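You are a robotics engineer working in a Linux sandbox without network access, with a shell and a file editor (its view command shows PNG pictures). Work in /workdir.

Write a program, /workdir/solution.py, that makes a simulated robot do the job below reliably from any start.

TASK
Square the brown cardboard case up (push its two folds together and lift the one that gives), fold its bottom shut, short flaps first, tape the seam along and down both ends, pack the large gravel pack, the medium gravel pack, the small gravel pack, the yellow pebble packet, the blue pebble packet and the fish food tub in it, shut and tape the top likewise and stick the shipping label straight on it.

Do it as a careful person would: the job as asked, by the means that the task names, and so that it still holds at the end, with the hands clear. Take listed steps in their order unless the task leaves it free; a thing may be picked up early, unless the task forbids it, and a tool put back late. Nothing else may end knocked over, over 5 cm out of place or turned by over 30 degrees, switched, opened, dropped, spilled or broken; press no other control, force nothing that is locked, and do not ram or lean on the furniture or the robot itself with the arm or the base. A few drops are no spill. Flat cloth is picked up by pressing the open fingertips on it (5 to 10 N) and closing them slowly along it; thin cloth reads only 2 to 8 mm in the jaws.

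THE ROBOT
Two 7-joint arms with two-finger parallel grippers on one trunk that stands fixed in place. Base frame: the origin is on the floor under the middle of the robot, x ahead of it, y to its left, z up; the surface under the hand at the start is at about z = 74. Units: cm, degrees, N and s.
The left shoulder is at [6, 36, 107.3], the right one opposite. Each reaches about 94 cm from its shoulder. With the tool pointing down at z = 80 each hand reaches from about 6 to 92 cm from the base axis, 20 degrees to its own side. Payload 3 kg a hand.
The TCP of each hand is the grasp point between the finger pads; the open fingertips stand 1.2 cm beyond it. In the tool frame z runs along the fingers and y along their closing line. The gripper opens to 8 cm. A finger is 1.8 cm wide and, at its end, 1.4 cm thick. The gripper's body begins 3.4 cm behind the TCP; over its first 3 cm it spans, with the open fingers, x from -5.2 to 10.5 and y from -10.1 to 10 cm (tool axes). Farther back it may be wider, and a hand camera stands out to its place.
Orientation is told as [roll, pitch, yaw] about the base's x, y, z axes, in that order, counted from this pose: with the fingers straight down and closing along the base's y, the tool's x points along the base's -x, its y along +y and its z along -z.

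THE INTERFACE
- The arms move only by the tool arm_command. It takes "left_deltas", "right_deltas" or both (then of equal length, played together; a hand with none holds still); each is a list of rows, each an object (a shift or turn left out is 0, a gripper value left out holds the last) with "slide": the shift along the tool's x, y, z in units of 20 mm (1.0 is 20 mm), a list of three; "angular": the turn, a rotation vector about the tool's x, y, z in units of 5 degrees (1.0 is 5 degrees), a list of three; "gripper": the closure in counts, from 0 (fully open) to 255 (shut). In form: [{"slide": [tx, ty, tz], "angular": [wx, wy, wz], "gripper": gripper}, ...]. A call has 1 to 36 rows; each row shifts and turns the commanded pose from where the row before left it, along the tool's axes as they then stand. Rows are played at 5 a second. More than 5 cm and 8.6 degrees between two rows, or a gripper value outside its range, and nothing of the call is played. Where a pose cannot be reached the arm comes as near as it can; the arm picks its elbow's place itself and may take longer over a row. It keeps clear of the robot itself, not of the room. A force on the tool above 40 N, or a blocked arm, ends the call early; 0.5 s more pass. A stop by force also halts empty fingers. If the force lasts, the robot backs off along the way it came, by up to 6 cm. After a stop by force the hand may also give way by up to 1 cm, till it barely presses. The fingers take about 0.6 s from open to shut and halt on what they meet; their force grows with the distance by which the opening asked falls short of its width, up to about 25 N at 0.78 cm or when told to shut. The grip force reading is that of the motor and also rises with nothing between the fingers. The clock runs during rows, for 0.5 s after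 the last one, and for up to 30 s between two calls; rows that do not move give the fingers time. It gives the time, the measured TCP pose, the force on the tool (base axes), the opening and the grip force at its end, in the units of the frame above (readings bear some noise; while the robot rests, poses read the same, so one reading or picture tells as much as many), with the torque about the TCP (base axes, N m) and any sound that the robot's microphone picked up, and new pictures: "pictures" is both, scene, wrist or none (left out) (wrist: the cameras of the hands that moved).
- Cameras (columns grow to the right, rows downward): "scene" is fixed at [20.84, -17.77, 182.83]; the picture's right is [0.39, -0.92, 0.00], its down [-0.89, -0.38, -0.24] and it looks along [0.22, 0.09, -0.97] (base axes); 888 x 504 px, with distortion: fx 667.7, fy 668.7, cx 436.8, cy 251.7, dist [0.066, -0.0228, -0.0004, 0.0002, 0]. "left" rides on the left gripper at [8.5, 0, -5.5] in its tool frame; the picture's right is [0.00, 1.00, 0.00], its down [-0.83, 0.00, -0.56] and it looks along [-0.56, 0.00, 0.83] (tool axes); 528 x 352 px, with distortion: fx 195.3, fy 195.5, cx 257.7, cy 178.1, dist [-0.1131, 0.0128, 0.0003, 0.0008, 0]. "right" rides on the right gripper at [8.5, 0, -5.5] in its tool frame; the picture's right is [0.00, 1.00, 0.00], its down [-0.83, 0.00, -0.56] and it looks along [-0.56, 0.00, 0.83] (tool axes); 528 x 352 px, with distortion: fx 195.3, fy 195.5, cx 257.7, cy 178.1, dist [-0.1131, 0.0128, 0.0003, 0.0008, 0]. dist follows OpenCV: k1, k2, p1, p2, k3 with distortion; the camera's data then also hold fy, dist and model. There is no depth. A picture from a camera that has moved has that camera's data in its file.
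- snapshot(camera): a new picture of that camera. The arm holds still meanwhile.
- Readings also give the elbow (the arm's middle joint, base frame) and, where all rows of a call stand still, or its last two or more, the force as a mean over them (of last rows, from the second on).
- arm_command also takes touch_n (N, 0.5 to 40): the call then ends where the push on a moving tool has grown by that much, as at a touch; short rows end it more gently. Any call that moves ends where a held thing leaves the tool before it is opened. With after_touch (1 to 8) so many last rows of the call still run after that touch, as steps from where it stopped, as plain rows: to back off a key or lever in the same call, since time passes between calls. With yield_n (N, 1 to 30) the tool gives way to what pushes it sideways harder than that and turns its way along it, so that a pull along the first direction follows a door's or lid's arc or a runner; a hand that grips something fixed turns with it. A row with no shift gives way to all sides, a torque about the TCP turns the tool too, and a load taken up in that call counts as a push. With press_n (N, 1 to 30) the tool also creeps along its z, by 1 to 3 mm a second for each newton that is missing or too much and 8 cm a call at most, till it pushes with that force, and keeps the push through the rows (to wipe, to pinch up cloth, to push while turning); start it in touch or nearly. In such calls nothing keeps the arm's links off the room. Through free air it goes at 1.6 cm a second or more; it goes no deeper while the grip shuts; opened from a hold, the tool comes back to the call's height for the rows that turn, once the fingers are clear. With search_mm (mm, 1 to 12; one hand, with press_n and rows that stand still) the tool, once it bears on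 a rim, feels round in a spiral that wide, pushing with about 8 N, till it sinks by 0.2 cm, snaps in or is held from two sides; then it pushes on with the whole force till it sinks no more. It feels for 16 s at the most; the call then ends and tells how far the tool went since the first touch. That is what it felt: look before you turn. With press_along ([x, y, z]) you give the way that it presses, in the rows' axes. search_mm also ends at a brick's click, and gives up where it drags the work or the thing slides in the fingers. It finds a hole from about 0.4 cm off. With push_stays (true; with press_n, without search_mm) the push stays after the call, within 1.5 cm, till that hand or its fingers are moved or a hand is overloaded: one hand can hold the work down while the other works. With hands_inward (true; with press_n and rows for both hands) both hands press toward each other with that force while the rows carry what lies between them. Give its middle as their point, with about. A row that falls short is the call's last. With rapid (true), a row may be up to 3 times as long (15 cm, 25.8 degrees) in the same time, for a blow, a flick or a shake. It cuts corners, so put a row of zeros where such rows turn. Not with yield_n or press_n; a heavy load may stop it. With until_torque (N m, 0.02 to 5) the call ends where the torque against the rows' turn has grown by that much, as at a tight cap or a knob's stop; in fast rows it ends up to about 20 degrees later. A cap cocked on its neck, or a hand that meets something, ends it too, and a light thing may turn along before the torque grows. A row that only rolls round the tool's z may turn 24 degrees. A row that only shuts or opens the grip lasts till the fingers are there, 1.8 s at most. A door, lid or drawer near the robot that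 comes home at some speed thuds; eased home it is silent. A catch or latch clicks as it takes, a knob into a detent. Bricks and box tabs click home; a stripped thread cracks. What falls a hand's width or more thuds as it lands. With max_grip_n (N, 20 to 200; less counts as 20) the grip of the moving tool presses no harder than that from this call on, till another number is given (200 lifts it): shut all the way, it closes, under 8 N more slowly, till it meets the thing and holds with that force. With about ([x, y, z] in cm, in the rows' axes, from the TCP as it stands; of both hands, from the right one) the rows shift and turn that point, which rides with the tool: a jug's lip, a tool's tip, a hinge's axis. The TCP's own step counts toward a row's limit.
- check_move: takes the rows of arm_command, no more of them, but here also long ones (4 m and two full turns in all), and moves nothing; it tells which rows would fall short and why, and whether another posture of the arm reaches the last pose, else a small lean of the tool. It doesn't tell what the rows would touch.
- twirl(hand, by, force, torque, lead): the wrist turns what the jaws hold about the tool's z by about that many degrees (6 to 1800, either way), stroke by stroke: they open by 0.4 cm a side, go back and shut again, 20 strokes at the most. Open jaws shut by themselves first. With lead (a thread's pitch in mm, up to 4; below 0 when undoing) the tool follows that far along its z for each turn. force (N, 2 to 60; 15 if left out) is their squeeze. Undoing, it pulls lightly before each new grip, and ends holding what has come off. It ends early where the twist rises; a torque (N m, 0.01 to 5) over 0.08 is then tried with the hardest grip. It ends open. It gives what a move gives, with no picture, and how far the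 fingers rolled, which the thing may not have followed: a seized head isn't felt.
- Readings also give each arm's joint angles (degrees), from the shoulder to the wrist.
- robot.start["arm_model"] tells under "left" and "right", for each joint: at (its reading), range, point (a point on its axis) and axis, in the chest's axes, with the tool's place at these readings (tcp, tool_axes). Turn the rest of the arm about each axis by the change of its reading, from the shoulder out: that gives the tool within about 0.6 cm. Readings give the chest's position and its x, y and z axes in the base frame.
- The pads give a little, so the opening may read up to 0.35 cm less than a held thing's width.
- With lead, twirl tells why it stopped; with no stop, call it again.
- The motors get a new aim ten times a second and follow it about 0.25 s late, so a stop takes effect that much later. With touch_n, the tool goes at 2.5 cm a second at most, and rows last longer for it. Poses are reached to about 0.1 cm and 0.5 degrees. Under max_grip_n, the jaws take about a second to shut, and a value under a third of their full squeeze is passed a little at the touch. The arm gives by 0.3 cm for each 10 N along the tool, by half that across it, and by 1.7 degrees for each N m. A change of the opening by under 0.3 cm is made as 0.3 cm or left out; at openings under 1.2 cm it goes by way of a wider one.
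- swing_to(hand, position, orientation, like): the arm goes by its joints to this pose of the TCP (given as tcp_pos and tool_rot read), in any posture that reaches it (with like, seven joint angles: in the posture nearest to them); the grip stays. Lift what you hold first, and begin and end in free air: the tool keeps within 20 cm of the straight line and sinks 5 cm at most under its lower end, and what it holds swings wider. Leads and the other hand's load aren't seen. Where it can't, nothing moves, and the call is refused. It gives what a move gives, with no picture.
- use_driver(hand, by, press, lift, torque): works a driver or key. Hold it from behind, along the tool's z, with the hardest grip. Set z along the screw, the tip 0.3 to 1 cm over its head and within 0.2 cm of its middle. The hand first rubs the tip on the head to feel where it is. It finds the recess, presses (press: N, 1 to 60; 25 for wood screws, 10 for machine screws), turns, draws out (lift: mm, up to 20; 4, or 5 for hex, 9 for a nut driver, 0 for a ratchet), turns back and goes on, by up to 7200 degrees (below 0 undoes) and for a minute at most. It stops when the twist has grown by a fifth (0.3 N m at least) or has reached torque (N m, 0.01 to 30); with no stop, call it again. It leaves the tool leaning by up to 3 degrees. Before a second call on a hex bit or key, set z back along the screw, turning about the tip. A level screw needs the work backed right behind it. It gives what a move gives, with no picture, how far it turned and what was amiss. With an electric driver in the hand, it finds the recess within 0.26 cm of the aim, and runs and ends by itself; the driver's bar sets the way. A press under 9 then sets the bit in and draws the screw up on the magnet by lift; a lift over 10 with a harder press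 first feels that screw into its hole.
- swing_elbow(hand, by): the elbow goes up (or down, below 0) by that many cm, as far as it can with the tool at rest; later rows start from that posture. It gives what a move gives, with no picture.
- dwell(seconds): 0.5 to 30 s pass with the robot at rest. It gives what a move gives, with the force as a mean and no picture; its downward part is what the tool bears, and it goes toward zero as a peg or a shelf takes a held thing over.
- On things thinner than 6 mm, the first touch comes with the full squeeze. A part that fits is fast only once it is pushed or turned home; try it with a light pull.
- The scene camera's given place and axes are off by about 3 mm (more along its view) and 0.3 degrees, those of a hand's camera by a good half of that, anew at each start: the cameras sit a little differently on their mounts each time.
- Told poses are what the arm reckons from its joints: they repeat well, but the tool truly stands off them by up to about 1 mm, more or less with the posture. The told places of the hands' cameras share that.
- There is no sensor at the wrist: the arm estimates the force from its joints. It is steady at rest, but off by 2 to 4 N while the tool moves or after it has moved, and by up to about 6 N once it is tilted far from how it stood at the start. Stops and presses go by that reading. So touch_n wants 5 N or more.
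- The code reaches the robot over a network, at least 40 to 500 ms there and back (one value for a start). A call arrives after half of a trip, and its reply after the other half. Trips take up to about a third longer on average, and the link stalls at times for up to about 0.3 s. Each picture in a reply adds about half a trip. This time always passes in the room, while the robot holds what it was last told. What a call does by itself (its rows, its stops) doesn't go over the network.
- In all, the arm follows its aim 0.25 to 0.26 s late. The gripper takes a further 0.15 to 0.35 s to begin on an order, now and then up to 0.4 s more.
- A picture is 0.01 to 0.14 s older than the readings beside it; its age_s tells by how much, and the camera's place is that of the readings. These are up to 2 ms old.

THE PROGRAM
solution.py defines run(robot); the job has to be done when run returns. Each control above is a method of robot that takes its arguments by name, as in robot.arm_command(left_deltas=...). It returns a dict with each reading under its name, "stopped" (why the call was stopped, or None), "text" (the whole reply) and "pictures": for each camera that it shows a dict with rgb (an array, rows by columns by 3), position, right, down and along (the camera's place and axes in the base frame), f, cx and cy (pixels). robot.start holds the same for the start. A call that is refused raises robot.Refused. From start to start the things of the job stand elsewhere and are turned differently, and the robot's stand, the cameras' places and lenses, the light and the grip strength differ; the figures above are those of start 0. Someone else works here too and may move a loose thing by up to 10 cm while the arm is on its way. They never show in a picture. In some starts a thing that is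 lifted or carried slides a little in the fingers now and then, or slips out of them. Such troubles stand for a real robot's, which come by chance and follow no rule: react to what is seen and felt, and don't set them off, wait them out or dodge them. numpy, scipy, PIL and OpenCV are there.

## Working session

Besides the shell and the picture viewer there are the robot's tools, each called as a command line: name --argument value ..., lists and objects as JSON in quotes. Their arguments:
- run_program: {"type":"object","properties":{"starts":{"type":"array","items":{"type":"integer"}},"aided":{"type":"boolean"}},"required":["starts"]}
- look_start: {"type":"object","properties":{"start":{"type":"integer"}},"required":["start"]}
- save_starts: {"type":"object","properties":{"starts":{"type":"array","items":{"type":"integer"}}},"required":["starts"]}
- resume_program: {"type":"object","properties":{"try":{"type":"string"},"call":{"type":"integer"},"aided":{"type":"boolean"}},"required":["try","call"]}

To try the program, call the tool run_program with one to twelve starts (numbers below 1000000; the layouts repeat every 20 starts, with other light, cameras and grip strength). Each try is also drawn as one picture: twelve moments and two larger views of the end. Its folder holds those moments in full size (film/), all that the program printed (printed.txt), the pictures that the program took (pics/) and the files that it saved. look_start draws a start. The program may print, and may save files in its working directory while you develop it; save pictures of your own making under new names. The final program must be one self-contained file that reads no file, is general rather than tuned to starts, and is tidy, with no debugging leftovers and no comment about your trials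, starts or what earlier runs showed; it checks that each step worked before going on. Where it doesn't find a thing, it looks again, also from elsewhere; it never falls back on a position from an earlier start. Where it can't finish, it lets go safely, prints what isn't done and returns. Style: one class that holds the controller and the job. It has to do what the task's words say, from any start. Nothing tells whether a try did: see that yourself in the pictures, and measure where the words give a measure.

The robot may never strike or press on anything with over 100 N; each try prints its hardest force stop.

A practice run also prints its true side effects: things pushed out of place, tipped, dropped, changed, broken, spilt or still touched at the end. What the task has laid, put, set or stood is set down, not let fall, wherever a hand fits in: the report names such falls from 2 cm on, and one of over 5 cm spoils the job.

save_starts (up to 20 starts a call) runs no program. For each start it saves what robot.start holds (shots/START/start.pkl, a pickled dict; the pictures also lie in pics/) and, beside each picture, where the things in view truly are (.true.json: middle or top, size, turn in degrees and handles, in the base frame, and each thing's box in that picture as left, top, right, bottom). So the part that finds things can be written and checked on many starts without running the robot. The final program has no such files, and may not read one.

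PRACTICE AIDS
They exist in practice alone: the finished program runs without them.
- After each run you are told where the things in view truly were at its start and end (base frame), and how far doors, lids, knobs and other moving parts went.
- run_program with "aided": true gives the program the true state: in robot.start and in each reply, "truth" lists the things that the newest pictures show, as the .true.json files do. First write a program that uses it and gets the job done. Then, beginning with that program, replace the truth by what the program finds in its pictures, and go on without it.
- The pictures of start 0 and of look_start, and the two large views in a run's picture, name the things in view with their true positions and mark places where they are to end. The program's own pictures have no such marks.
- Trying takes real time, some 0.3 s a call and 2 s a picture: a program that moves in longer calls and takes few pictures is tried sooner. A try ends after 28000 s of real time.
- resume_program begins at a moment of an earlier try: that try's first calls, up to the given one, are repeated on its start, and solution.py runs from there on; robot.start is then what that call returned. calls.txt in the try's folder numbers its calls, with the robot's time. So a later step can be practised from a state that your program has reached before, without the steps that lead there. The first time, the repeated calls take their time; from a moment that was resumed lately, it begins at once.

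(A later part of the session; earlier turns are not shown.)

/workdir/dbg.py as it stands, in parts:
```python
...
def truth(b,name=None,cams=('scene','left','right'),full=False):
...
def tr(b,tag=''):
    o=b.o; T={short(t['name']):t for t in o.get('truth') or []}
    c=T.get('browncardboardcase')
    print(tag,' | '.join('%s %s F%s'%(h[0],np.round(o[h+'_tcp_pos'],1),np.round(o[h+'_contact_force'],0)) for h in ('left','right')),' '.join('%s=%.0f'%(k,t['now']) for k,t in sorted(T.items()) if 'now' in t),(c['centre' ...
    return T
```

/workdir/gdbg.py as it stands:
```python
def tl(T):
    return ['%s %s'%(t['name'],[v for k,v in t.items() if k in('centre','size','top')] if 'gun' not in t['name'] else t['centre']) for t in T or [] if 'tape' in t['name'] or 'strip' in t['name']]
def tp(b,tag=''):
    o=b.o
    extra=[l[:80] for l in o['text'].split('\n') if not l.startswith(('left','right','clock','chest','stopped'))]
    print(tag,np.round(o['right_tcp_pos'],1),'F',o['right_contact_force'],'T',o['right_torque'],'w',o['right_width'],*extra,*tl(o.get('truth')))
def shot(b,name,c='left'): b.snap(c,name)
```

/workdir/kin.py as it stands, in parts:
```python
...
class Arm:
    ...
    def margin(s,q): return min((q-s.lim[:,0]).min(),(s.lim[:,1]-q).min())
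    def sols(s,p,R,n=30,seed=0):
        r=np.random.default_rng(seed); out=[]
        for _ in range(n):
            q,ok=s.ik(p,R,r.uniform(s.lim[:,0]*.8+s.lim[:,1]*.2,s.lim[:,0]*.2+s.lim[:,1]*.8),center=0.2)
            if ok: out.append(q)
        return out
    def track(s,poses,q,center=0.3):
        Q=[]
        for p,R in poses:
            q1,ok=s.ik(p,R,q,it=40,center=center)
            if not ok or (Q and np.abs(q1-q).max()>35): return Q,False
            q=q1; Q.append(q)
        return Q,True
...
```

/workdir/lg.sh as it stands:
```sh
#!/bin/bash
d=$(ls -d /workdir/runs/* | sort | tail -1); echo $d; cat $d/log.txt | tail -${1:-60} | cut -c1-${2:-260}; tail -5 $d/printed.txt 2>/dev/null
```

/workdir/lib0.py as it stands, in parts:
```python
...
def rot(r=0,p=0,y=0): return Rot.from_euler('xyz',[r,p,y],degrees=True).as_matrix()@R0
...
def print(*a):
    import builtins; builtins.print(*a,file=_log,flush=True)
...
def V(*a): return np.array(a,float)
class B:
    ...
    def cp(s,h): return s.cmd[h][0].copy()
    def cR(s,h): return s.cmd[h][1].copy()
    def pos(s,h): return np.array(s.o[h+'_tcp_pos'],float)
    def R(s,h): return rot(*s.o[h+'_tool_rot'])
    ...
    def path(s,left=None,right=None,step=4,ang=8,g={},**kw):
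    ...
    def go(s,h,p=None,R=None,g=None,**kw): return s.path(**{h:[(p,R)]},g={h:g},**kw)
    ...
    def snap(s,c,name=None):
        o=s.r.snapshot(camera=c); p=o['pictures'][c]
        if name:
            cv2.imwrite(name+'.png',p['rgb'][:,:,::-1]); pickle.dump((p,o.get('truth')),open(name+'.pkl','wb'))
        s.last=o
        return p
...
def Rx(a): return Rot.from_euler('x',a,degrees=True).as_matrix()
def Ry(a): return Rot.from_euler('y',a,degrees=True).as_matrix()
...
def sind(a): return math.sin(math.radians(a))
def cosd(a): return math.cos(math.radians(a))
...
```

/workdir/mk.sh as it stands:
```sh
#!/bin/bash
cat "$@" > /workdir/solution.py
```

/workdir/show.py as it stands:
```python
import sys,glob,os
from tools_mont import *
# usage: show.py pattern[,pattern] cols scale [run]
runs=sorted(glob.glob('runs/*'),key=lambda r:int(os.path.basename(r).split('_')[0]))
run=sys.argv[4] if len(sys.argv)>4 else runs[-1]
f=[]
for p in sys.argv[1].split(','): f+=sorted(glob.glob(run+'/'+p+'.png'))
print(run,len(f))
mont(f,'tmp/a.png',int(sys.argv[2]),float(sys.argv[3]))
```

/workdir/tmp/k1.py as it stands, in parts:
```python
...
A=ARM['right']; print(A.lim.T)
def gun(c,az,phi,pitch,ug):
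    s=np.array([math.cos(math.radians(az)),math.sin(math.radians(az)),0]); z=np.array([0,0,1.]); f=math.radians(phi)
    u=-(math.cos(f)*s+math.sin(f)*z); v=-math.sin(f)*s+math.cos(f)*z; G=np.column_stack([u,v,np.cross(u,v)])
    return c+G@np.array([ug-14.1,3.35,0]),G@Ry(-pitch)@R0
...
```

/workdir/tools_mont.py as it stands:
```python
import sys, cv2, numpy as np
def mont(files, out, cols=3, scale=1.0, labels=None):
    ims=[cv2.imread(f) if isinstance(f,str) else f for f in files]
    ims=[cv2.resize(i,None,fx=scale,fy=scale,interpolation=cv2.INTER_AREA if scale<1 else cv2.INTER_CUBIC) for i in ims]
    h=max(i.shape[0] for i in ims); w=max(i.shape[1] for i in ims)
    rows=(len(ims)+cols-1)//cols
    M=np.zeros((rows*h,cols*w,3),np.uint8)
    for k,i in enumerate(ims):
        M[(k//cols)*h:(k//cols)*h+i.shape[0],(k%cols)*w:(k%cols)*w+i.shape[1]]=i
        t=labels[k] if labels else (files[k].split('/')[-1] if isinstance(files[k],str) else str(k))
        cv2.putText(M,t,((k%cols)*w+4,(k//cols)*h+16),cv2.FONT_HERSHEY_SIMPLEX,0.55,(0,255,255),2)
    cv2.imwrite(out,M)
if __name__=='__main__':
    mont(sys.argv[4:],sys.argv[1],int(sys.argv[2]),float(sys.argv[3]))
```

```bash
cd /workdir; ./lg.sh 80 200 | sed 's/[a-z][BT]=-\?0 //g'; python3 show.py 's?' 1 0.8
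```

```text
/workdir/runs/019_start0
  stopped: stopped in row 11 (right hand): the force on the tool changed by as much as was asked; the commanded pose now 
 l [49.  -5.8 75.4] F[-1.  1.  0.] | r [ 49.  -42.9  76. ] F[ 1. -1.  0.] bW=178 lW=2 
 l [49.1 -6.  75.4] F[-3. 11.  4.] | r [ 49.  -42.9  76.1] F[  1. -11.   0.] bW=178 lW=2 
pre 1.3198673250353892
6 l [49.1 -6.  75.4] F[-2. 14.  4.] | r [ 49.  -42.9  77.3] F[  2. -13.  -0.] bW=178 lW=2 
10 l [49.1 -6.  75.4] F[-2. 16.  6.] | r [ 49.1 -42.9  78.4] F[  0. -14.  -0.] bW=178 lW=2 
14 l [49.2 -6.2 75.4] F[-1. 18.  5.] | r [ 49.1 -43.   79.5] F[  2. -14.   0.] bW=178 lW=2 
20 l [49.2 -6.7 75.4] F[ 0. 17.  5.] | r [ 49.  -43.3  81.1] F[  1. -13.   2.] bW=178 lW=2 
30 l [49.1 -7.8 75.4] F[-1. 18.  0.] | r [ 49.1 -44.1  83.6] F[  2. -16.   2.] bW=178 lW=2 
40 l [ 49.  -10.6  76.4] F[-1.  8. -1.] | r [ 49.1 -44.1  85.8] F[ 1. -8.  6.] bW=136 lW=44 
50 l [ 49.1 -12.7  77.4] F[-0. 16. -2.] | r [ 49.2 -44.2  87.9] F[  2. -14.  13.] bW=124 lW=56 
60 l [ 49.2 -14.8  78.1] F[-2. 23. -5.] | r [ 49.2 -44.1  89.6] F[  2. -14.  20.] bW=111 lW=69 
70 l [ 49.2 -17.   79.1] F[-2. 23. -4.] | r [ 49.3 -44.2  91. ] F[ -1. -11.  25.] bW=100 lW=80 
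  short right [ 49.34 -44.27  91.91] [ 49.   -43.88  90.43] [17.3 -0.7  0. ] [15.  0.  0.] ["left joints allow a turn about the tool's z of: [200.0, -230.0]", "right joints allow a turn about the tool
80 l [ 49.3 -19.   80.1] F[-4. 20. -4.] | r [ 49.3 -44.3  91.9] F[-1. -9. 30.] bW=90 lW=90 
  stopped: stopped in row 3 (right hand): the force on the tool passed its limit at 54 N (the readings are from after the
90 l [ 49.3 -19.   79.9] F[-2.  2.  0.] | r [ 49.4 -44.2  91.9] F[ 2. -1.  2.] bW=89 lW=91 
100 l [ 49.2 -18.6  82.2] F[-4.  7.  0.] | r [ 49.  -39.9  90.5] F[-0. -5.  7.] bW=79 lW=101 
105 l [ 49.1 -18.   82.1] F[-4.  2.  2.] | r [ 49.  -38.6  90. ] F[ 0. -4.  1.] bW=71 lW=109 
off l [ 43.8   6.9 102.1] F[-1.  0. -0.] | r [ 48.9 -38.7  90.1] F[-0.  0.  2.] bW=73 lW=107 
115 l [ 43.9   6.9 102.2] F[-1.  0. -0.] | r [ 49.  -36.4  89. ] F[-0. -2.  1.] bW=63 lW=117 
125 l [ 43.9   6.9 102.2] F[-1. -0. -0.] | r [ 49.  -34.4  87.6] F[-1. -1.  2.] bW=53 lW=127 
133 l [ 43.9   6.9 102.2] F[-1. -0. -0.] | r [ 48.9 -33.1  86.2] F[ 0. -1.  2.] bW=45 lW=135 
120 l [ 43.9   6.9 102.2] F[-1. -0.  1.] | r [ 49.  -35.3  88.8] F[0. 2. 1.] bW=61 lW=119 
110 l [ 43.9   6.9 102.2] F[-1. -0.  1.] | r [ 48.9 -37.5  90. ] F[1. 1. 1.] bW=71 lW=109 
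100 l [ 43.9   6.9 102.2] F[-1. -0.  1.] | r [ 49.  -39.8  90.7] F[0. 1. 1.] bW=81 lW=99 
90 l [ 43.9   6.9 102.2] F[-1. -1.  1.] | r [ 49.  -42.2  91. ] F[1. 1. 1.] bW=90 lW=90 
85 l [ 43.9   6.9 102.2] F[-1. -0.  1.] | r [ 48.9 -43.4  91. ] F[0. 1. 1.] bW=95 lW=85 
 l [ 43.9   6.9 102.2] F[-1. -0.  0.] | r [ 49.  -44.5  92.5] F[1. 1. 0.] bW=100 lW=80 
 l [ 44.    6.9 102.1] F[-1. -1.  0.] | r [ 48.9 -47.5  98.6] F[ 1.  1. -0.] bW=104 lW=76 
   s1 bW=104 lW=76 rW=76 ('browncardboardcase', [49.1, -33.4, 74.1], -90.0, 0) ('inside', [44.6, -33.4, 82.3], -90.0, None) ('bluetapegun', [49.0, -67.0, 76.9], 10.0, 0)
at l [ 49.  -21.7  82.5] F[-2.  1.  2.] | r [ 49.2 -53.1  82.9] F[ 3.  2. 19.] bW=113 lW=67 rW=67 ([49.1, -33.4, 74.1], -90.0, 0)
  stopped: stopped in row 5 (right hand): the force on the tool changed by as much as was asked; the commanded pose now l
touch l [ 49.  -22.2  82.6] F[-4.  3.  4.] | r [ 49.2 -52.7  82.9] F[ 2. -0.  2.] bW=112 lW=68 rW=68 ([49.1, -34.0, 74.2], -89.0, 0)
gap 1.585291767878843
squeeze l [ 49.1 -22.3  82.3] F[-4.  4.  8.] | r [ 49.2 -52.6  82.9] F[ 2. -4. 20.] bW=112 lW=68 rW=68 ([49.1, -34.1, 74.2], -89.0, 0)
lift l [ 49.1 -22.3  85.2] F[-3.  1.  2.] | r [ 49.1 -52.1  85.2] F[2. 1. 1.] bW=106 lW=74 rW=74 ([49.1, -34.4, 74.1], -89.0, 0)
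lift l [ 45.9 -15.2  90.7] F[-2.  1.  3.] | r [ 46.  -45.   90.8] F[ 2. -0.  4.] bW=89 lW=91 rW=91 ([48.1, -31.6, 74.1], -93.0, 0)
turn l [ 45.9 -15.2  90.7] F[-5.  1.  3.] | r [ 46.1 -45.   90.8] F[1. 0. 2.] bW=89 lW=91 rW=91 ([48.1, -31.6, 74.1], -93.0, 0)
turn l [ 46.  -15.1  90.7] F[-3.  0.  3.] | r [ 46.  -45.   90.8] F[1. 0. 2.] bW=88 lW=92 rW=92 ([48.1, -31.6, 74.1], -93.0, 0)
turn l [ 46.  -15.1  90.8] F[-3.  0.  4.] | r [ 46.  -44.9  90.9] F[-1.  0.  1.] bW=88 lW=92 rW=92 ([48.0, -31.4, 74.2], -94.0, 0)
low l [ 46.  -15.2  87.6] F[-3.  0.  4.] | r [ 46.  -44.9  87.7] F[-0.  0.  3.] bW=88 lW=92 rW=92 ([47.9, -31.3, 74.1], -94.0, 0)
down l [ 46.  -15.2  86.7] F[-4.  0.  3.] | r [ 46.  -45.   86.8] F[-0.  2.  4.] bW=88 lW=92 rW=92 ([47.9, -31.3, 74.1], -94.0, 0)
free l [ 46.  -15.7  86.9] F[-2.  1.  2.] | r [ 46.  -44.4  87.1] F[-0.  0.  2.] bW=88 lW=92 rW=92 ([47.9, -30.7, 74.1], -93.0, 0)
away l [ 45.9 -10.4 100.9] F[-3. -0.  3.] | r [ 46.  -49.8 101. ] F[ 0. -0.  1.] bW=104 lW=76 rW=76 ([48.0, -30.7, 74.1], -93.0, 0)
   s2 bW=104 lW=76 rW=76 ('browncardboardcase', [48.0, -30.7, 74.1], -93.0, 0)
      bB [38.7, -33.9, 90.0] [-0.06, -1.0, 0.0] [42.7, -34.2, 90.0]
      bT [56.8, -35.0, 90.0] [0.06, 1.0, 0.0] [52.7, -34.8, 90.0]
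      bW [47.7, -34.5, 90.0] [-1.0, 0.06, 0.0] [47.0, -46.5, 89.9]
      lB [39.9, -20.0, 82.1] [-0.01, -0.24, 0.97] [43.9, -20.2, 82.1]
      lT [57.3, -21.0, 82.1] [0.01, 0.24, -0.97] [53.2, -20.8, 82.1]
      lW [48.6, -20.5, 82.1] [-1.0, 0.06, 0.0] [48.4, -22.5, 89.9]
      rB [38.4, -44.2, 82.0] [0.01, 0.24, -0.97] [42.5, -44.5, 82.0]
      rT [55.8, -45.3, 82.0] [-0.01, -0.24, 0.97] [51.7, -45.0, 82.0]
      rW [47.1, -44.7, 82.1] [-1.0, 0.06, 0.0] [47.2, -42.7, 74.3]
runs/019_start0 2
```

View /workdir/tmp/a.png

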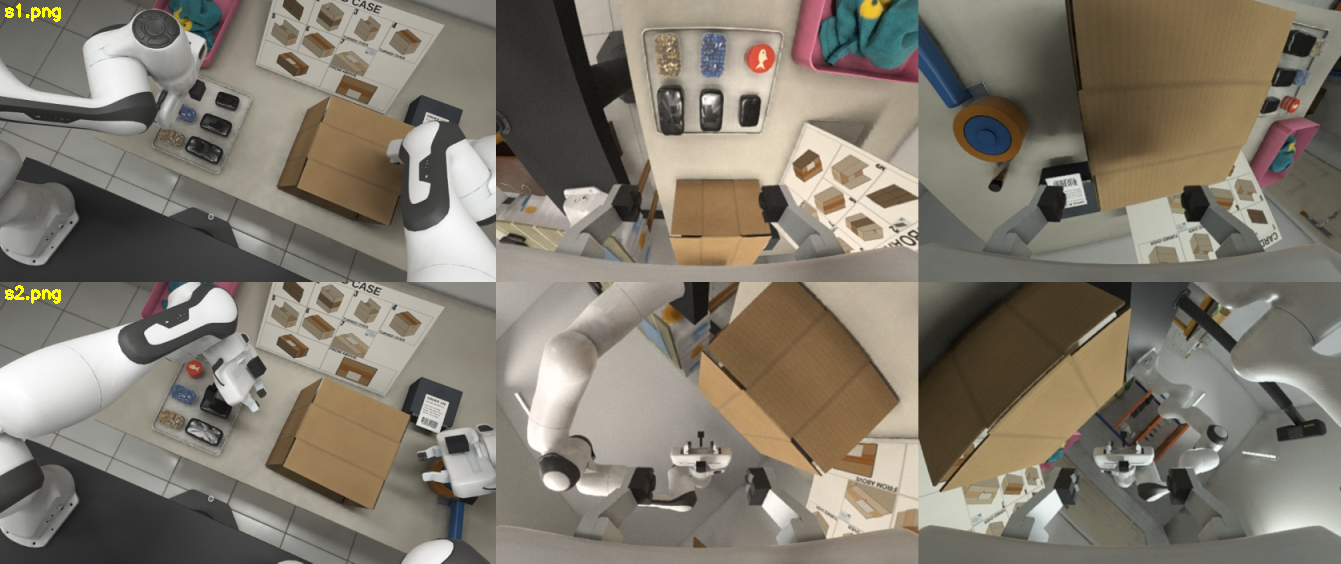

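```bash
cd /workdir; sed -n 18,28p runs/019_start0/calls.txt | tr '\n' ';'; cat > e11.py <<'E'
def run(robot):
    b=B(robot); X=49
    def hold(tip,rho): R=Rx(rho)@rot(); return tip-R@V(0,-4,1.2),R
    dep=8*sind(15)-0.25
    def rh0(t,dz=0):
        dy=dep*math.tan(math.radians(15)) if t<75 else dep*cosd(t)/sind(t)
        return hold(V(X,-16*cosd(t)+dy,74.3+16*sind(t)-dep+dz),15)
    off=V(0,b.pos('right')[1]-rh0(133)[0][1],0)
    def rh(t,dz=0): p,R=rh0(t,dz); return p+off,R
    b.snap('scene'); b.path(right=[rh(133)]); tr(b,'start')
    if MODE==0:
        b.o=robot.dwell(seconds=15); tr(b,'dwell')
    else:
        for k in range(4):
            b.path(right=[rh(t) for t in (125,115,105,115,125,133)],step=0.7); tr(b,'cyc')
    for t in (120,110,100,95,90,85,80,75): b.path(right=[rh(t+3,.4),rh(t,.4)],step=0.7); tr(b,t)
    b.go('right',b.cp('right')+V(0,-3,3),step=1); tr(b)
    b.o=robot.dwell(seconds=20); tr(b,'dwell')
E
(echo MODE=0; cat lib0.py dbg.py e11.py) > solution.py
```

```text
18 27.5 s arm_command;19 32.1 s arm_command;20 33.7 s arm_command;21 35.3 s arm_command;22 36.7 s arm_command;23 38.5 s arm_command;24 39.9 s arm_command;25 41.3 s arm_command;26 42.7 s arm_command;27 43.9 s arm_command;28 45.3 s arm_command;
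```

resume_program --try "runs/019_start0" --call 22 --aided true

```text
start 0: the program ran to its end; ended at 87 s after 13 calls; force stops 1, the hardest at 54 N; side effects: none; picture: runs/020_start0/film.png
truly, at the start (base frame, cm): large gravel pack middle [37.7, 2.0, 76.3], turned -92.0 degrees; brown cardboard case inside top [44.5, -20.0, 82.3], turned -90.0 degrees; medium gravel pack middle [46.0, 2.0, 76.0], turned -89.0 degrees; small gravel pack middle [54.3, 2.0, 75.8], turned -86.0 degrees; yellow pebble packet middle [37.7, 12.7, 75.7], turned -88.0 degrees; blue pebble packet middle [46.0, 12.7, 75.7], turned -93.0 degrees; fish food tub middle [54.3, 12.7, 76.3], turned -90.0 degrees; shipping label middle [66.5, -55.0, 81.5], turned -90.0 degrees; brown cardboard case back wall middle [49.0, -36.0, 75.0], turned to 178.0 degrees (shut 90.0, open 0.0); brown cardboard case back bottom flap middle [40.0, -36.0, 75.0], turned to 0.0 degrees (shut 90.0, open 0.0); brown cardboard case back top flap middle [58.0, -36.0, 75.0], turned to 0.0 degrees (shut 90.0, open 0.0); order tray middle [46.0, 6.5, 74.6], turned -90.0 degrees; brown cardboard case front bottom flap middle [40.0, -20.0, 74.1], turned to 0.0 degrees (shut 90.0, open 0.0); brown cardboard case front top flap middle [58.0, -20.0, 74.1], turned to 0.0 degrees (shut 90.0, open 0.0); brown cardboard case left bottom flap middle [40.3, -16.0, 74.8], turned to 0.0 degrees (shut 90.0, open 0.0); brown cardboard case left wall middle [49.0, -16.0, 74.8], turned to 2.0 degrees (shut 90.0, open 0.0)
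truly, at the end (base frame, cm): brown cardboard case middle [49.1, -33.6, 74.1], turned -90.0 degrees; large gravel pack middle [37.7, 2.0, 76.3], turned -92.0 degrees; brown cardboard case inside top [44.6, -33.6, 82.3], turned -90.0 degrees; medium gravel pack middle [46.0, 2.0, 76.0], turned -89.0 degrees; small gravel pack middle [54.3, 2.0, 75.8], turned -86.0 degrees; yellow pebble packet middle [37.7, 12.7, 75.7], turned -88.0 degrees; blue pebble packet middle [46.0, 12.7, 75.7], turned -93.0 degrees; fish food tub middle [54.3, 12.7, 76.3], turned -90.0 degrees; shipping label middle [66.5, -55.0, 81.5], turned -90.0 degrees; brown cardboard case right wall middle [49.1, -45.9, 82.3], turned to 88.4 degrees (shut 90.0, open 0.0); brown cardboard case right bottom flap middle [40.4, -46.0, 82.3], turned to -0.0 degrees (shut 90.0, open 0.0); brown cardboard case right top flap middle [57.8, -45.9, 82.3], turned to -0.0 degrees (shut 90.0, open 0.0); brown cardboard case back wall middle [49.1, -34.0, 90.5], turned to 91.6 degrees (shut 90.0, open 0.0); brown cardboard case back bottom flap middle [40.1, -34.0, 90.5], turned to 0.2 degrees (shut 90.0, open 0.0); brown cardboard case back top flap middle [58.1, -34.0, 90.5], turned to 0.1 degrees (shut 90.0, open 0.0); blue tape gun middle [49.0, -67.0, 76.9], turned 10.0 degrees
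truly, parts that move: brown cardboard case back wall turns from 90 (shut) to 0 (open) degrees: 178 at the start, 45.2 to 178 on the way, 91.6 at the end; brown cardboard case back bottom flap turns from 90 (shut) to 0 (open) degrees: 0 at the start, 0 to 0.2 on the way, 0.2 at the end; brown cardboard case back top flap turns from 90 (shut) to 0 (open) degrees: 0 at the start, 0 to 0.1 on the way, 0.1 at the end; brown cardboard case front bottom flap turns from 90 (shut) to 0 (open) degrees: 0 at the start, 0 to 0.2 on the way, 0.1 at the end; brown cardboard case front top flap turns from 90 (shut) to 0 (open) degrees: 0 at the start, 0 to 0.1 on the way, 0.1 at the end; brown cardboard case left bottom flap turns from 90 (shut) to 0 (open) degrees: 0 at the start, 0 to 0 on the way, 0 at the end; brown cardboard case left wall turns from 90 (shut) to 0 (open) degrees: 2 at the start, 2 to 134.8 on the way, 91.6 at the end; brown cardboard case left top flap turns from 90 (shut) to 0 (open) degrees: 0 at the start, 0 to 0 on the way, 0 at the end
```

```bash
cd /workdir; ./lg.sh 80 200 | sed 's/[a-z][BT]=-\?0 //g; s/ l \[[^|]*|//'; (echo MODE=1; cat lib0.py dbg.py e11.py) > solution.py
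```

```text
/workdir/runs/020_start0
start r [ 49.  -33.1  86.4] F[ 0. -0.  1.] bW=46 lW=134 
dwell r [ 49.  -33.1  86.4] F[ 0. -0.  1.] bW=46 lW=134 
120 r [ 49.  -35.4  88.9] F[ 0.  1. -0.] bW=61 lW=119 
110 r [ 49.1 -37.5  90.1] F[1. 1. 0.] bW=70 lW=110 
100 r [ 49.1 -39.8  90.8] F[1. 2. 1.] bW=80 lW=100 
95 r [ 49.  -41.1  91.1] F[1. 1. 1.] bW=85 lW=95 
90 r [ 49.1 -42.3  91.1] F[1. 1. 0.] bW=88 lW=92 
85 r [ 49.  -43.6  91. ] F[1. 1. 1.] bW=88 lW=92 
80 r [ 49.  -44.8  90.9] F[0. 1. 1.] bW=88 lW=92 
75 r [ 49.1 -46.   90.8] F[-1.  1.  4.] bW=91 
 r [ 49.  -48.9  93.6] F[1. 2. 0.] bW=92 
dwell r [ 49.  -48.9  93.6] F[1. 2. 1.] bW=92 
```

resume_program --try "runs/019_start0" --call 22 --aided true

```text
start 0: the program ran to its end; ended at 91 s after 16 calls; force stops 0; side effects: none; picture: runs/021_start0/film.png
truly, at the start (base frame, cm): large gravel pack middle [37.7, 2.0, 76.3], turned -92.0 degrees; brown cardboard case inside top [44.5, -20.0, 82.3], turned -90.0 degrees; medium gravel pack middle [46.0, 2.0, 76.0], turned -89.0 degrees; small gravel pack middle [54.3, 2.0, 75.8], turned -86.0 degrees; yellow pebble packet middle [37.7, 12.7, 75.7], turned -88.0 degrees; blue pebble packet middle [46.0, 12.7, 75.7], turned -93.0 degrees; fish food tub middle [54.3, 12.7, 76.3], turned -90.0 degrees; shipping label middle [66.5, -55.0, 81.5], turned -90.0 degrees; brown cardboard case back wall middle [49.0, -36.0, 75.0], turned to 178.0 degrees (shut 90.0, open 0.0); brown cardboard case back bottom flap middle [40.0, -36.0, 75.0], turned to 0.0 degrees (shut 90.0, open 0.0); brown cardboard case back top flap middle [58.0, -36.0, 75.0], turned to 0.0 degrees (shut 90.0, open 0.0); order tray middle [46.0, 6.5, 74.6], turned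 -90.0 degrees; brown cardboard case front bottom flap middle [40.0, -20.0, 74.1], turned to 0.0 degrees (shut 90.0, open 0.0); brown cardboard case front top flap middle [58.0, -20.0, 74.1], turned to 0.0 degrees (shut 90.0, open 0.0); brown cardboard case left bottom flap middle [40.3, -16.0, 74.8], turned to 0.0 degrees (shut 90.0, open 0.0); brown cardboard case left wall middle [49.0, -16.0, 74.8], turned to 2.0 degrees (shut 90.0, open 0.0)
truly, at the end (base frame, cm): brown cardboard case middle [49.1, -33.4, 74.1], turned -90.0 degrees; large gravel pack middle [37.7, 2.0, 76.3], turned -92.0 degrees; medium gravel pack middle [46.0, 2.0, 76.0], turned -89.0 degrees; small gravel pack middle [54.3, 2.0, 75.8], turned -86.0 degrees; yellow pebble packet middle [37.7, 12.7, 75.7], turned -88.0 degrees; blue pebble packet middle [46.0, 12.7, 75.7], turned -93.0 degrees; fish food tub middle [54.3, 12.7, 76.3], turned -90.0 degrees; shipping label middle [66.5, -55.0, 81.5], turned -90.0 degrees; brown cardboard case right wall middle [49.1, -46.3, 82.3], turned to 84.6 degrees (shut 90.0, open 0.0); brown cardboard case back wall middle [49.1, -34.9, 90.4], turned to 95.4 degrees (shut 90.0, open 0.0); brown cardboard case right bottom flap middle [40.4, -46.3, 82.3], turned to -0.0 degrees (shut 90.0, open 0.0); brown cardboard case right top flap middle [57.8, -46.3, 82.3], turned to -0.0 degrees (shut 90.0, open 0.0); brown cardboard case back bottom flap middle [40.0, -34.9, 90.4], turned to 0.2 degrees (shut 90.0, open 0.0); brown cardboard case back top flap middle [58.1, -34.8, 90.4], turned to 0.1 degrees (shut 90.0, open 0.0); blue tape gun middle [49.0, -67.0, 76.9], turned 10.0 degrees; brown cardboard case front bottom flap middle [40.0, -33.4, 74.2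], turned to 0.1 degrees (shut 90.0, open 0.0)
truly, parts that move: brown cardboard case back wall turns from 90 (shut) to 0 (open) degrees: 178 at the start, 45.2 to 178 on the way, 95.4 at the end; brown cardboard case back bottom flap turns from 90 (shut) to 0 (open) degrees: 0 at the start, 0 to 0.2 on the way, 0.2 at the end; brown cardboard case back top flap turns from 90 (shut) to 0 (open) degrees: 0 at the start, 0 to 0.1 on the way, 0.1 at the end; brown cardboard case front bottom flap turns from 90 (shut) to 0 (open) degrees: 0 at the start, 0 to 0.1 on the way, 0.1 at the end; brown cardboard case front top flap turns from 90 (shut) to 0 (open) degrees: 0 at the start, 0 to 0 on the way, 0 at the end; brown cardboard case left bottom flap turns from 90 (shut) to 0 (open) degrees: 0 at the start, 0 to 0 on the way, 0 at the end; brown cardboard case left wall turns from 90 (shut) to 0 (open) degrees: 2 at the start, 2 to 134.8 on the way, 86.8 at the end; brown cardboard case right wall turns from 90 (shut) to 0 (open) degrees: 134.8 at the start, 84.6 to 134.8 on the way, 84.6 at the end
```

```bash
cd /workdir; ./lg.sh 80 200 | sed 's/[a-z][BT]=-\?0 //g; s/ l \[[^|]*|//'
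```

```text
/workdir/runs/021_start0
start r [ 49.  -33.1  86.4] F[ 0. -0.  1.] bW=46 lW=134 rW=134 ([49.1, -33.8, 74.1], -90.0, 0)
cyc r [ 49.  -33.1  86.4] F[ 1. -1.  2.] bW=46 lW=134 rW=134 ([49.1, -33.7, 74.1], -90.0, 0)
cyc r [ 49.  -33.1  86.4] F[ 1. -1.  1.] bW=46 lW=134 rW=134 ([49.1, -33.6, 74.1], -90.0, 0)
cyc r [ 49.  -33.1  86.4] F[ 1. -2.  2.] bW=46 lW=134 rW=134 ([49.1, -33.6, 74.1], -90.0, 0)
cyc r [ 49.1 -33.1  86.4] F[ 1. -2.  2.] bW=46 lW=134 rW=134 ([49.1, -33.7, 74.1], -90.0, 0)
120 r [ 49.  -35.3  89. ] F[2. 1. 0.] bW=61 lW=119 rW=119 ([49.1, -33.4, 74.1], -90.0, 0)
110 r [ 49.1 -37.5  90.2] F[1. 1. 0.] bW=71 lW=109 rW=109 ([49.1, -33.4, 74.1], -90.0, 0)
100 r [ 49.1 -39.8  90.9] F[1. 1. 1.] bW=81 lW=99 rW=99 ([49.1, -33.4, 74.1], -90.0, 0)
95 r [ 49.  -41.1  91. ] F[2. 1. 1.] bW=86 lW=94 rW=94 ([49.1, -33.4, 74.1], -90.0, 0)
90 r [ 49.  -42.3  91.1] F[1. 2. 0.] bW=91 lW=89 rW=89 ([49.1, -33.4, 74.1], -90.0, 0)
85 r [ 49.1 -43.6  91.1] F[0. 2. 0.] bW=93 lW=87 rW=87 ([49.1, -33.4, 74.1], -90.0, 0)
80 r [ 49.1 -44.8  90.8] F[1. 2. 1.] bW=93 lW=87 rW=87 ([49.1, -33.4, 74.1], -90.0, 0)
75 r [ 49.  -46.   90.7] F[0. 0. 4.] bW=95 rW=85 ([49.1, -33.4, 74.2], -90.0, 0)
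 r [ 49.  -48.9  93.6] F[1. 0. 0.] bW=95 rW=85 ([49.1, -33.4, 74.1], -90.0, 0)
dwell r [ 49.  -48.9  93.6] F[0. 0. 0.] bW=95 rW=85 ([49.1, -33.4, 74.1], -90.0, 0)
```

```bash
cd /workdir
cat > tmp/k2.py <<'E'
import sys; sys.path.insert(0,'/workdir'); sys.path.insert(0,'/workdir/tmp')
from k1 import *
def tape(cx,cy,top,az,pitch,ug,f0=120,f1=35):
    s=np.array([math.cos(math.radians(az)),math.sin(math.radians(az)),0]); C=np.array([cx,cy,top]); Z=np.array([0,0,1.])
    W=np.array([(-13.5,-6,f0),(-13.5,0,f0-10),(-12,1.5,100),(0,1.5,80),(12,1.5,60),(13.5,0,48),(13.5,-6,f1)])
    W=np.array([a+(b-a)*k/3 for a,b in zip(W,W[1:]) for k in range(3)]+[W[-1]])
    return [gun(C+a*s+h*Z,az,f,pitch,ug) for a,h,f in W]
if __name__=='__main__':
  for pitch,ug in ((21,-4.8),(43,-9)):
   for top in (84,92):
    for cx,cy in ((42,-30),(48,-30),(54,-30),(60,-24)):
      out=[]
      for az in (-120,-90,-60,60,75,90,105,120,135,150,180):
        P=tape(cx,cy,top,az,pitch,ug); best=-1
        for q in A.sols(*P[9],n=6):
            Q1,o1=A.track(P[9:],q); Q2,o2=A.track(P[9::-1],q)
            if o1 and o2: best=max(best,min(A.margin(x) for x in Q1+Q2))
        out.append('%d:%.0f'%(az,best))
      print(pitch,top,cx,cy,' '.join(out),flush=True)
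E
time python3 tmp/k2.py
```

```text
[[-164.  -99. -164.    6. -164.  -33. -209.]
 [ 164.   99.  164.  174.  164.  179.  119.]]
21 84 42 -30 -120:46 -90:53 -60:42 60:-1 75:-1 90:2 105:-1 120:-1 135:-1 150:-1 180:-1
21 84 48 -30 -120:27 -90:45 -60:-1 60:-1 75:2 90:4 105:7 120:3 135:-1 150:-1 180:-1
21 84 54 -30 -120:-1 -90:-1 -60:-1 60:-1 75:0 90:7 105:10 120:-1 135:-1 150:-1 180:-1
21 84 60 -24 -120:-1 -90:-1 -60:-1 60:-1 75:-1 90:4 105:12 120:-1 135:-1 150:-1 180:-1
21 92 42 -30 -120:48 -90:43 -60:46 60:-1 75:0 90:4 105:5 120:0 135:-1 150:-1 180:-1
21 92 48 -30 -120:32 -90:37 -60:-1 60:-1 75:11 90:16 105:9 120:5 135:-1 150:-1 180:-1
21 92 54 -30 -120:-1 -90:-1 -60:-1 60:0 75:12 90:17 105:18 120:6 135:-1 150:-1 180:-1
21 92 60 -24 -120:-1 -90:-1 -60:-1 60:2 75:3 90:14 105:23 120:6 135:0 150:-1 180:-1
43 84 42 -30 -120:39 -90:55 -60:40 60:-1 75:-1 90:1 105:2 120:-1 135:-1 150:-1 180:-1
43 84 48 -30 -120:-1 -90:56 -60:-1 60:-1 75:6 90:12 105:12 120:6 135:-1 150:-1 180:-1
43 84 54 -30 -120:-1 -90:42 -60:-1 60:7 75:17 90:22 105:16 120:9 135:6 150:-1 180:-1
43 84 60 -24 -120:-1 -90:-1 -60:-1 60:-1 75:25 90:29 105:20 120:12 135:8 150:7 180:-1
43 92 42 -30 -120:44 -90:51 -60:36 60:-1 75:1 90:9 105:10 120:5 135:-1 150:-1 180:-1
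43 92 48 -30 -120:-1 -90:46 -60:-1 60:-1 75:9 90:17 105:18 120:12 135:-1 150:-1 180:-1
43 92 54 -30 -120:-1 -90:27 -60:-1 60:5 75:18 90:25 105:19 120:13 135:4 150:-1 180:-1
43 92 60 -24 -120:-1 -90:-1 -60:-1 60:-1 75:24 90:34 105:25 120:15 135:8 150:4 180:-1
real	0m22.317s
user	0m22.276s
sys	0m0.066s
```

```bash
cd /workdir; cat > steps.py <<'E'
def ramp(t,a,b): return min(1,max(0,(t-a)/(b-a)))
SIDE=(('left',1),('right',-1))
def both(b,P,**k): return b.path(left=[p['left'] for p in P],right=[p['right'] for p in P],**k)
def square(b,X,yl,yr,tmax=133):
    r0=8
    def hold(tip,rho): R=Rx(rho)@rot(); return tip-R@V(0,-4,1.2),R
    p,R=hold(V(X,yr-1.2,74.32),r0)
    b.path(left=[(V(X,yl+1.9,95),rot(0,0,-90))],right=[(p+V(0,0,15),R)])
    b.path(left=[(V(X,yl+1.9,75.35),None)],right=[(p,None)],step=1.5)
    b.snap('scene')
    b.go('right',p+V(0,5,0),touch_n=8,step=0.3); tr(b)
    b.path(left=[(b.cp('left')+V(0,-0.6,0),None)],right=[(b.cp('right')+V(0,0.4,0),None)],step=0.3); tr(b)
    yL=b.cp('left')[1]-0.9; yR=(b.cp('right')+b.cR('right')@V(0,-4,1.2))[1]; pre=yR-(yL-40); print('pre',pre)
    def y0(t): return yL-min(14,16*(1-cosd(t)))
    def lh(t):
        ll=62*ramp(t,30,92); h=8*ramp(t,34,88); R=Rx(-ll)@rot(0,0,-90)
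        c=V(X,y0(t)-max(0,h-0.45)*cosd(t)/sind(t)+0.6*ramp(t,34,44),74.15+h)
        return c-R@V(-0.9,0,1.2)+V(0,0,1.8*sind(ll)*(1-ramp(t,40,60))),R
    def rh(t,dz=0,dy=0):
        rho=r0+7*ramp(t,15,40); dep=0.55+(8*sind(rho)-0.25-0.55)*ramp(t,10,40)
        y=y0(t)-24-16*cosd(t)+pre*(1-ramp(t,20,40))-0.15*ramp(t,60,80)+dy
        y+=dep*math.tan(math.radians(rho)) if t<90-rho else dep*cosd(t)/sind(t)
        return hold(V(X,y,74.3+16*sind(t)-dep+dz),rho)
    for ts in ([4,6,8,10],[12,14,17,20],[25],[30],[35,40],[45,50],[55,60],[65,70],[75,80],[85,90],[95,100],[107]):
        b.path(left=[lh(t) for t in ts],right=[rh(t) for t in ts],step=0.7); tr(b,ts[-1])
    p=b.cp('left')
    b.path(left=[(p+V(0,2,1),None),(p+V(0,5,9),None),(V(X-5,yl+15,102),rot(0,0,-90))],step=2); tr(b,'off')
    b.path(right=[rh(t) for t in (111,115,120,125,129,tmax)],step=0.7); tr(b,tmax)
    b.o=b.r.dwell(seconds=14)
    b.path(right=[rh(t,.4) for t in (125,120,115,110,105,100,95,90,85)],step=0.7); tr(b,'back')
    b.path(right=[(b.cp('right')+V(0,-1,1.5),None),(b.cp('right')+V(0,-3,7),None)],step=1); tr(b)
def roll(b,c,c1,off,psi0=-45,turn=90):
    """c, c1: box middle before and after; off: grip offset (x,z) before"""
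    sg=52
    def hands(c,psi,gap):
        out={}; o=Ry(psi-psi0)@V(off[0],0,off[1])
        for h,s in SIDE:
            R=Ry(psi)@Rx(-s*sg)@rot(0,0,-90*s); out[h]=(c+o+V(0,s*(12.15+gap),0)-R@V(-0.9,0,1.2),R)
        return out
    both(b,[hands(c+V(0,0,12),psi0,5),hands(c+V(0,0,2),psi0,2.5),hands(c,psi0,1.5)],g={'left':64,'right':64}); tr(b,'at')
    b.snap('scene')
    both(b,[hands(c,psi0,-1.5)],touch_n=6,step=0.2); tr(b,'touch')
    H=hands(c,psi0,0); gap=(b.cp('left')[1]-b.cp('right')[1]-(H['left'][0][1]-H['right'][0][1]))/2; print('gap',gap)
    gap-=0.35
    both(b,[hands(c,psi0,gap)],step=0.2); tr(b,'squeeze')
    m=V(c1[0],c1[1],90.8)
    both(b,[hands(c+V(0,0,2),psi0,gap),hands(m,psi0,gap)],step=1.5); tr(b,'lift')
    both(b,[hands(m,psi0+turn*j/15,gap) for j in range(1,16)]); tr(b,'turn')
    both(b,[hands(c1+V(0,0,0.7),psi0+turn,gap)],step=1.5); tr(b,'low')
    both(b,[hands(c1-V(0,0,0.2),psi0+turn,gap)],step=0.3); tr(b,'down')
    both(b,[hands(c1,psi0+turn,0.7)],step=0.3); tr(b,'free')
    both(b,[hands(c1+V(0,0,2),psi0+turn,2),hands(c1+V(0,0,14),psi0+turn,6)],step=3); tr(b,'away')
def shortflaps(b,c,top,bmax=130):
    def hands(be,r,extra=0):
        out={}
        for h,s in SIDE:
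            R=Rx(-s*15)@rot(); tip=V(c[0],c[1]+s*(12-r*sind(be)+0.15*cosd(be)+extra),top-0.45+r*cosd(be)+0.15*sind(be))
            k=ramp(be,80,100)
            out[h]=(tip-R@V(0,-s*(5.4-1.4*k),1.2),R)
        return out
    both(b,[hands(0,14,3),hands(0,5.5,2.5)],g={'left':0,'right':0}); tr(b,'at'); b.snap('scene')
    for bs in ((0,10,20,30),(40,50,60),(70,80,90),(100,110),(120,),(bmax,)):
        both(b,[hands(x,5.5-2*ramp(x,20,90)) for x in bs],step=0.7); tr(b,bs[-1])
    truth(b,'f1')
    b.o=b.r.dwell(seconds=8)
    both(b,[hands(x,3.5) for x in (110,90,70)],step=0.7); tr(b,'back')
    b.path(left=[(b.cp('left')+V(0,3,12),None)],right=[(b.cp('right')+V(0,-3,12),None)],step=2); tr(b,'up')
E
cat > e12.py <<'E'
def run(robot):
    b=B(robot)
    square(b,49,-8,-48)
    T=truth(b,'s1')
    c=V(*T['bW']['centre']); c[2]=82.3
    roll(b,c,V(52,-30,87),(0,2.2))
    truth(b,'s2',full=True)
    shortflaps(b,V(52,-30),92)
    truth(b,'s3')
E
./mk.sh lib0.py dbg.py gdbg.py steps.py e12.py
```

```text
(no output)
```

run_program --starts '[0]' --aided true

```text
start 0: the program ran to its end; ended at 104 s after 55 calls; force stops 4, the hardest at 51 N; side effects: none; picture: runs/022_start0/film.png
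truly, at the start (base frame, cm): large gravel pack middle [37.7, 2.0, 76.3], turned -92.0 degrees; brown cardboard case inside top [44.5, -20.0, 82.3], turned -90.0 degrees; medium gravel pack middle [46.0, 2.0, 76.0], turned -89.0 degrees; small gravel pack middle [54.3, 2.0, 75.8], turned -86.0 degrees; yellow pebble packet middle [37.7, 12.7, 75.7], turned -88.0 degrees; blue pebble packet middle [46.0, 12.7, 75.7], turned -93.0 degrees; fish food tub middle [54.3, 12.7, 76.3], turned -90.0 degrees; shipping label middle [66.5, -55.0, 81.5], turned -90.0 degrees; brown cardboard case back wall middle [49.0, -36.0, 75.0], turned to 178.0 degrees (shut 90.0, open 0.0); brown cardboard case back bottom flap middle [40.0, -36.0, 75.0], turned to 0.0 degrees (shut 90.0, open 0.0); brown cardboard case back top flap middle [58.0, -36.0, 75.0], turned to 0.0 degrees (shut 90.0, open 0.0); order tray middle [46.0, 6.5, 74.6], turned -90.0 degrees; brown cardboard case front bottom flap middle [40.0, -20.0, 74.1], turned to 0.0 degrees (shut 90.0, open 0.0); brown cardboard case front top flap middle [58.0, -20.0, 74.1], turned to 0.0 degrees (shut 90.0, open 0.0); brown cardboard case left bottom flap middle [40.3, -16.0, 74.8], turned to 0.0 degrees (shut 90.0, open 0.0); brown cardboard case left wall middle [49.0, -16.0, 74.8], turned to 2.0 degrees (shut 90.0, open 0.0)
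truly, at the end (base frame, cm): brown cardboard case middle [49.9, -23.3, 74.1], turned -92.0 degrees; large gravel pack middle [37.7, 2.0, 76.3], turned -92.0 degrees; brown cardboard case inside top [45.5, -23.1, 82.3], turned -92.0 degrees; medium gravel pack middle [46.0, 2.0, 76.0], turned -89.0 degrees; small gravel pack middle [54.3, 2.0, 75.8], turned -86.0 degrees; yellow pebble packet middle [37.7, 12.7, 75.7], turned -88.0 degrees; blue pebble packet middle [46.0, 12.7, 75.7], turned -93.0 degrees; fish food tub middle [54.3, 12.7, 76.3], turned -90.0 degrees; shipping label middle [66.5, -55.0, 81.5], turned -90.0 degrees; brown cardboard case back wall middle [49.4, -38.0, 80.7], turned to 157.0 degrees (shut 90.0, open 0.0); brown cardboard case back top flap middle [58.4, -38.3, 80.7], turned to 0.4 degrees (shut 90.0, open 0.0); brown cardboard case left wall middle [50.1, -18.6, 77.6], turned to 23.0 degrees (shut 90.0, open 0.0); brown cardboard case back bottom flap middle [40.4, -37.7, 80.7], turned to 0.2 degrees (shut 90.0, open 0.0); brown cardboard case right top flap middle [57.9, -43.0, 77.3], turned to -0.0 degrees (shut 90.0, open 0.0); brown cardboard case left top flap middle [58.8, -18.9, 77.6], turned to -0.0 degrees (shut 90.0, open 0.0); brown cardboard case left bottom flap middle [41.4, -18.3, 77.6], turned to 0.0 degrees (shut 90.0, open 0.0)
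truly, parts that move: brown cardboard case back wall turns from 90 (shut) to 0 (open) degrees: 178 at the start, 82 to 178 on the way, 157 at the end; brown cardboard case back bottom flap turns from 90 (shut) to 0 (open) degrees: 0 at the start, 0 to 0.2 on the way, 0.2 at the end; brown cardboard case back top flap turns from 90 (shut) to 0 (open) degrees: 0 at the start, 0 to 0.4 on the way, 0.4 at the end; brown cardboard case front bottom flap turns from 90 (shut) to 0 (open) degrees: 0 at the start, 0 to 0.3 on the way, 0.3 at the end; brown cardboard case front top flap turns from 90 (shut) to 0 (open) degrees: 0 at the start, 0 to 0.1 on the way, 0.1 at the end; brown cardboard case left bottom flap turns from 90 (shut) to 0 (open) degrees: 0 at the start, 0 to 0 on the way, 0 at the end; brown cardboard case left wall turns from 90 (shut) to 0 (open) degrees: 2 at the start, 2 to 98 on the way, 23 at the end; brown cardboard case left top flap turns from 90 (shut) to 0 (open) degrees: 0 at the start, 0 to 0 on the way, -0 at the end
```

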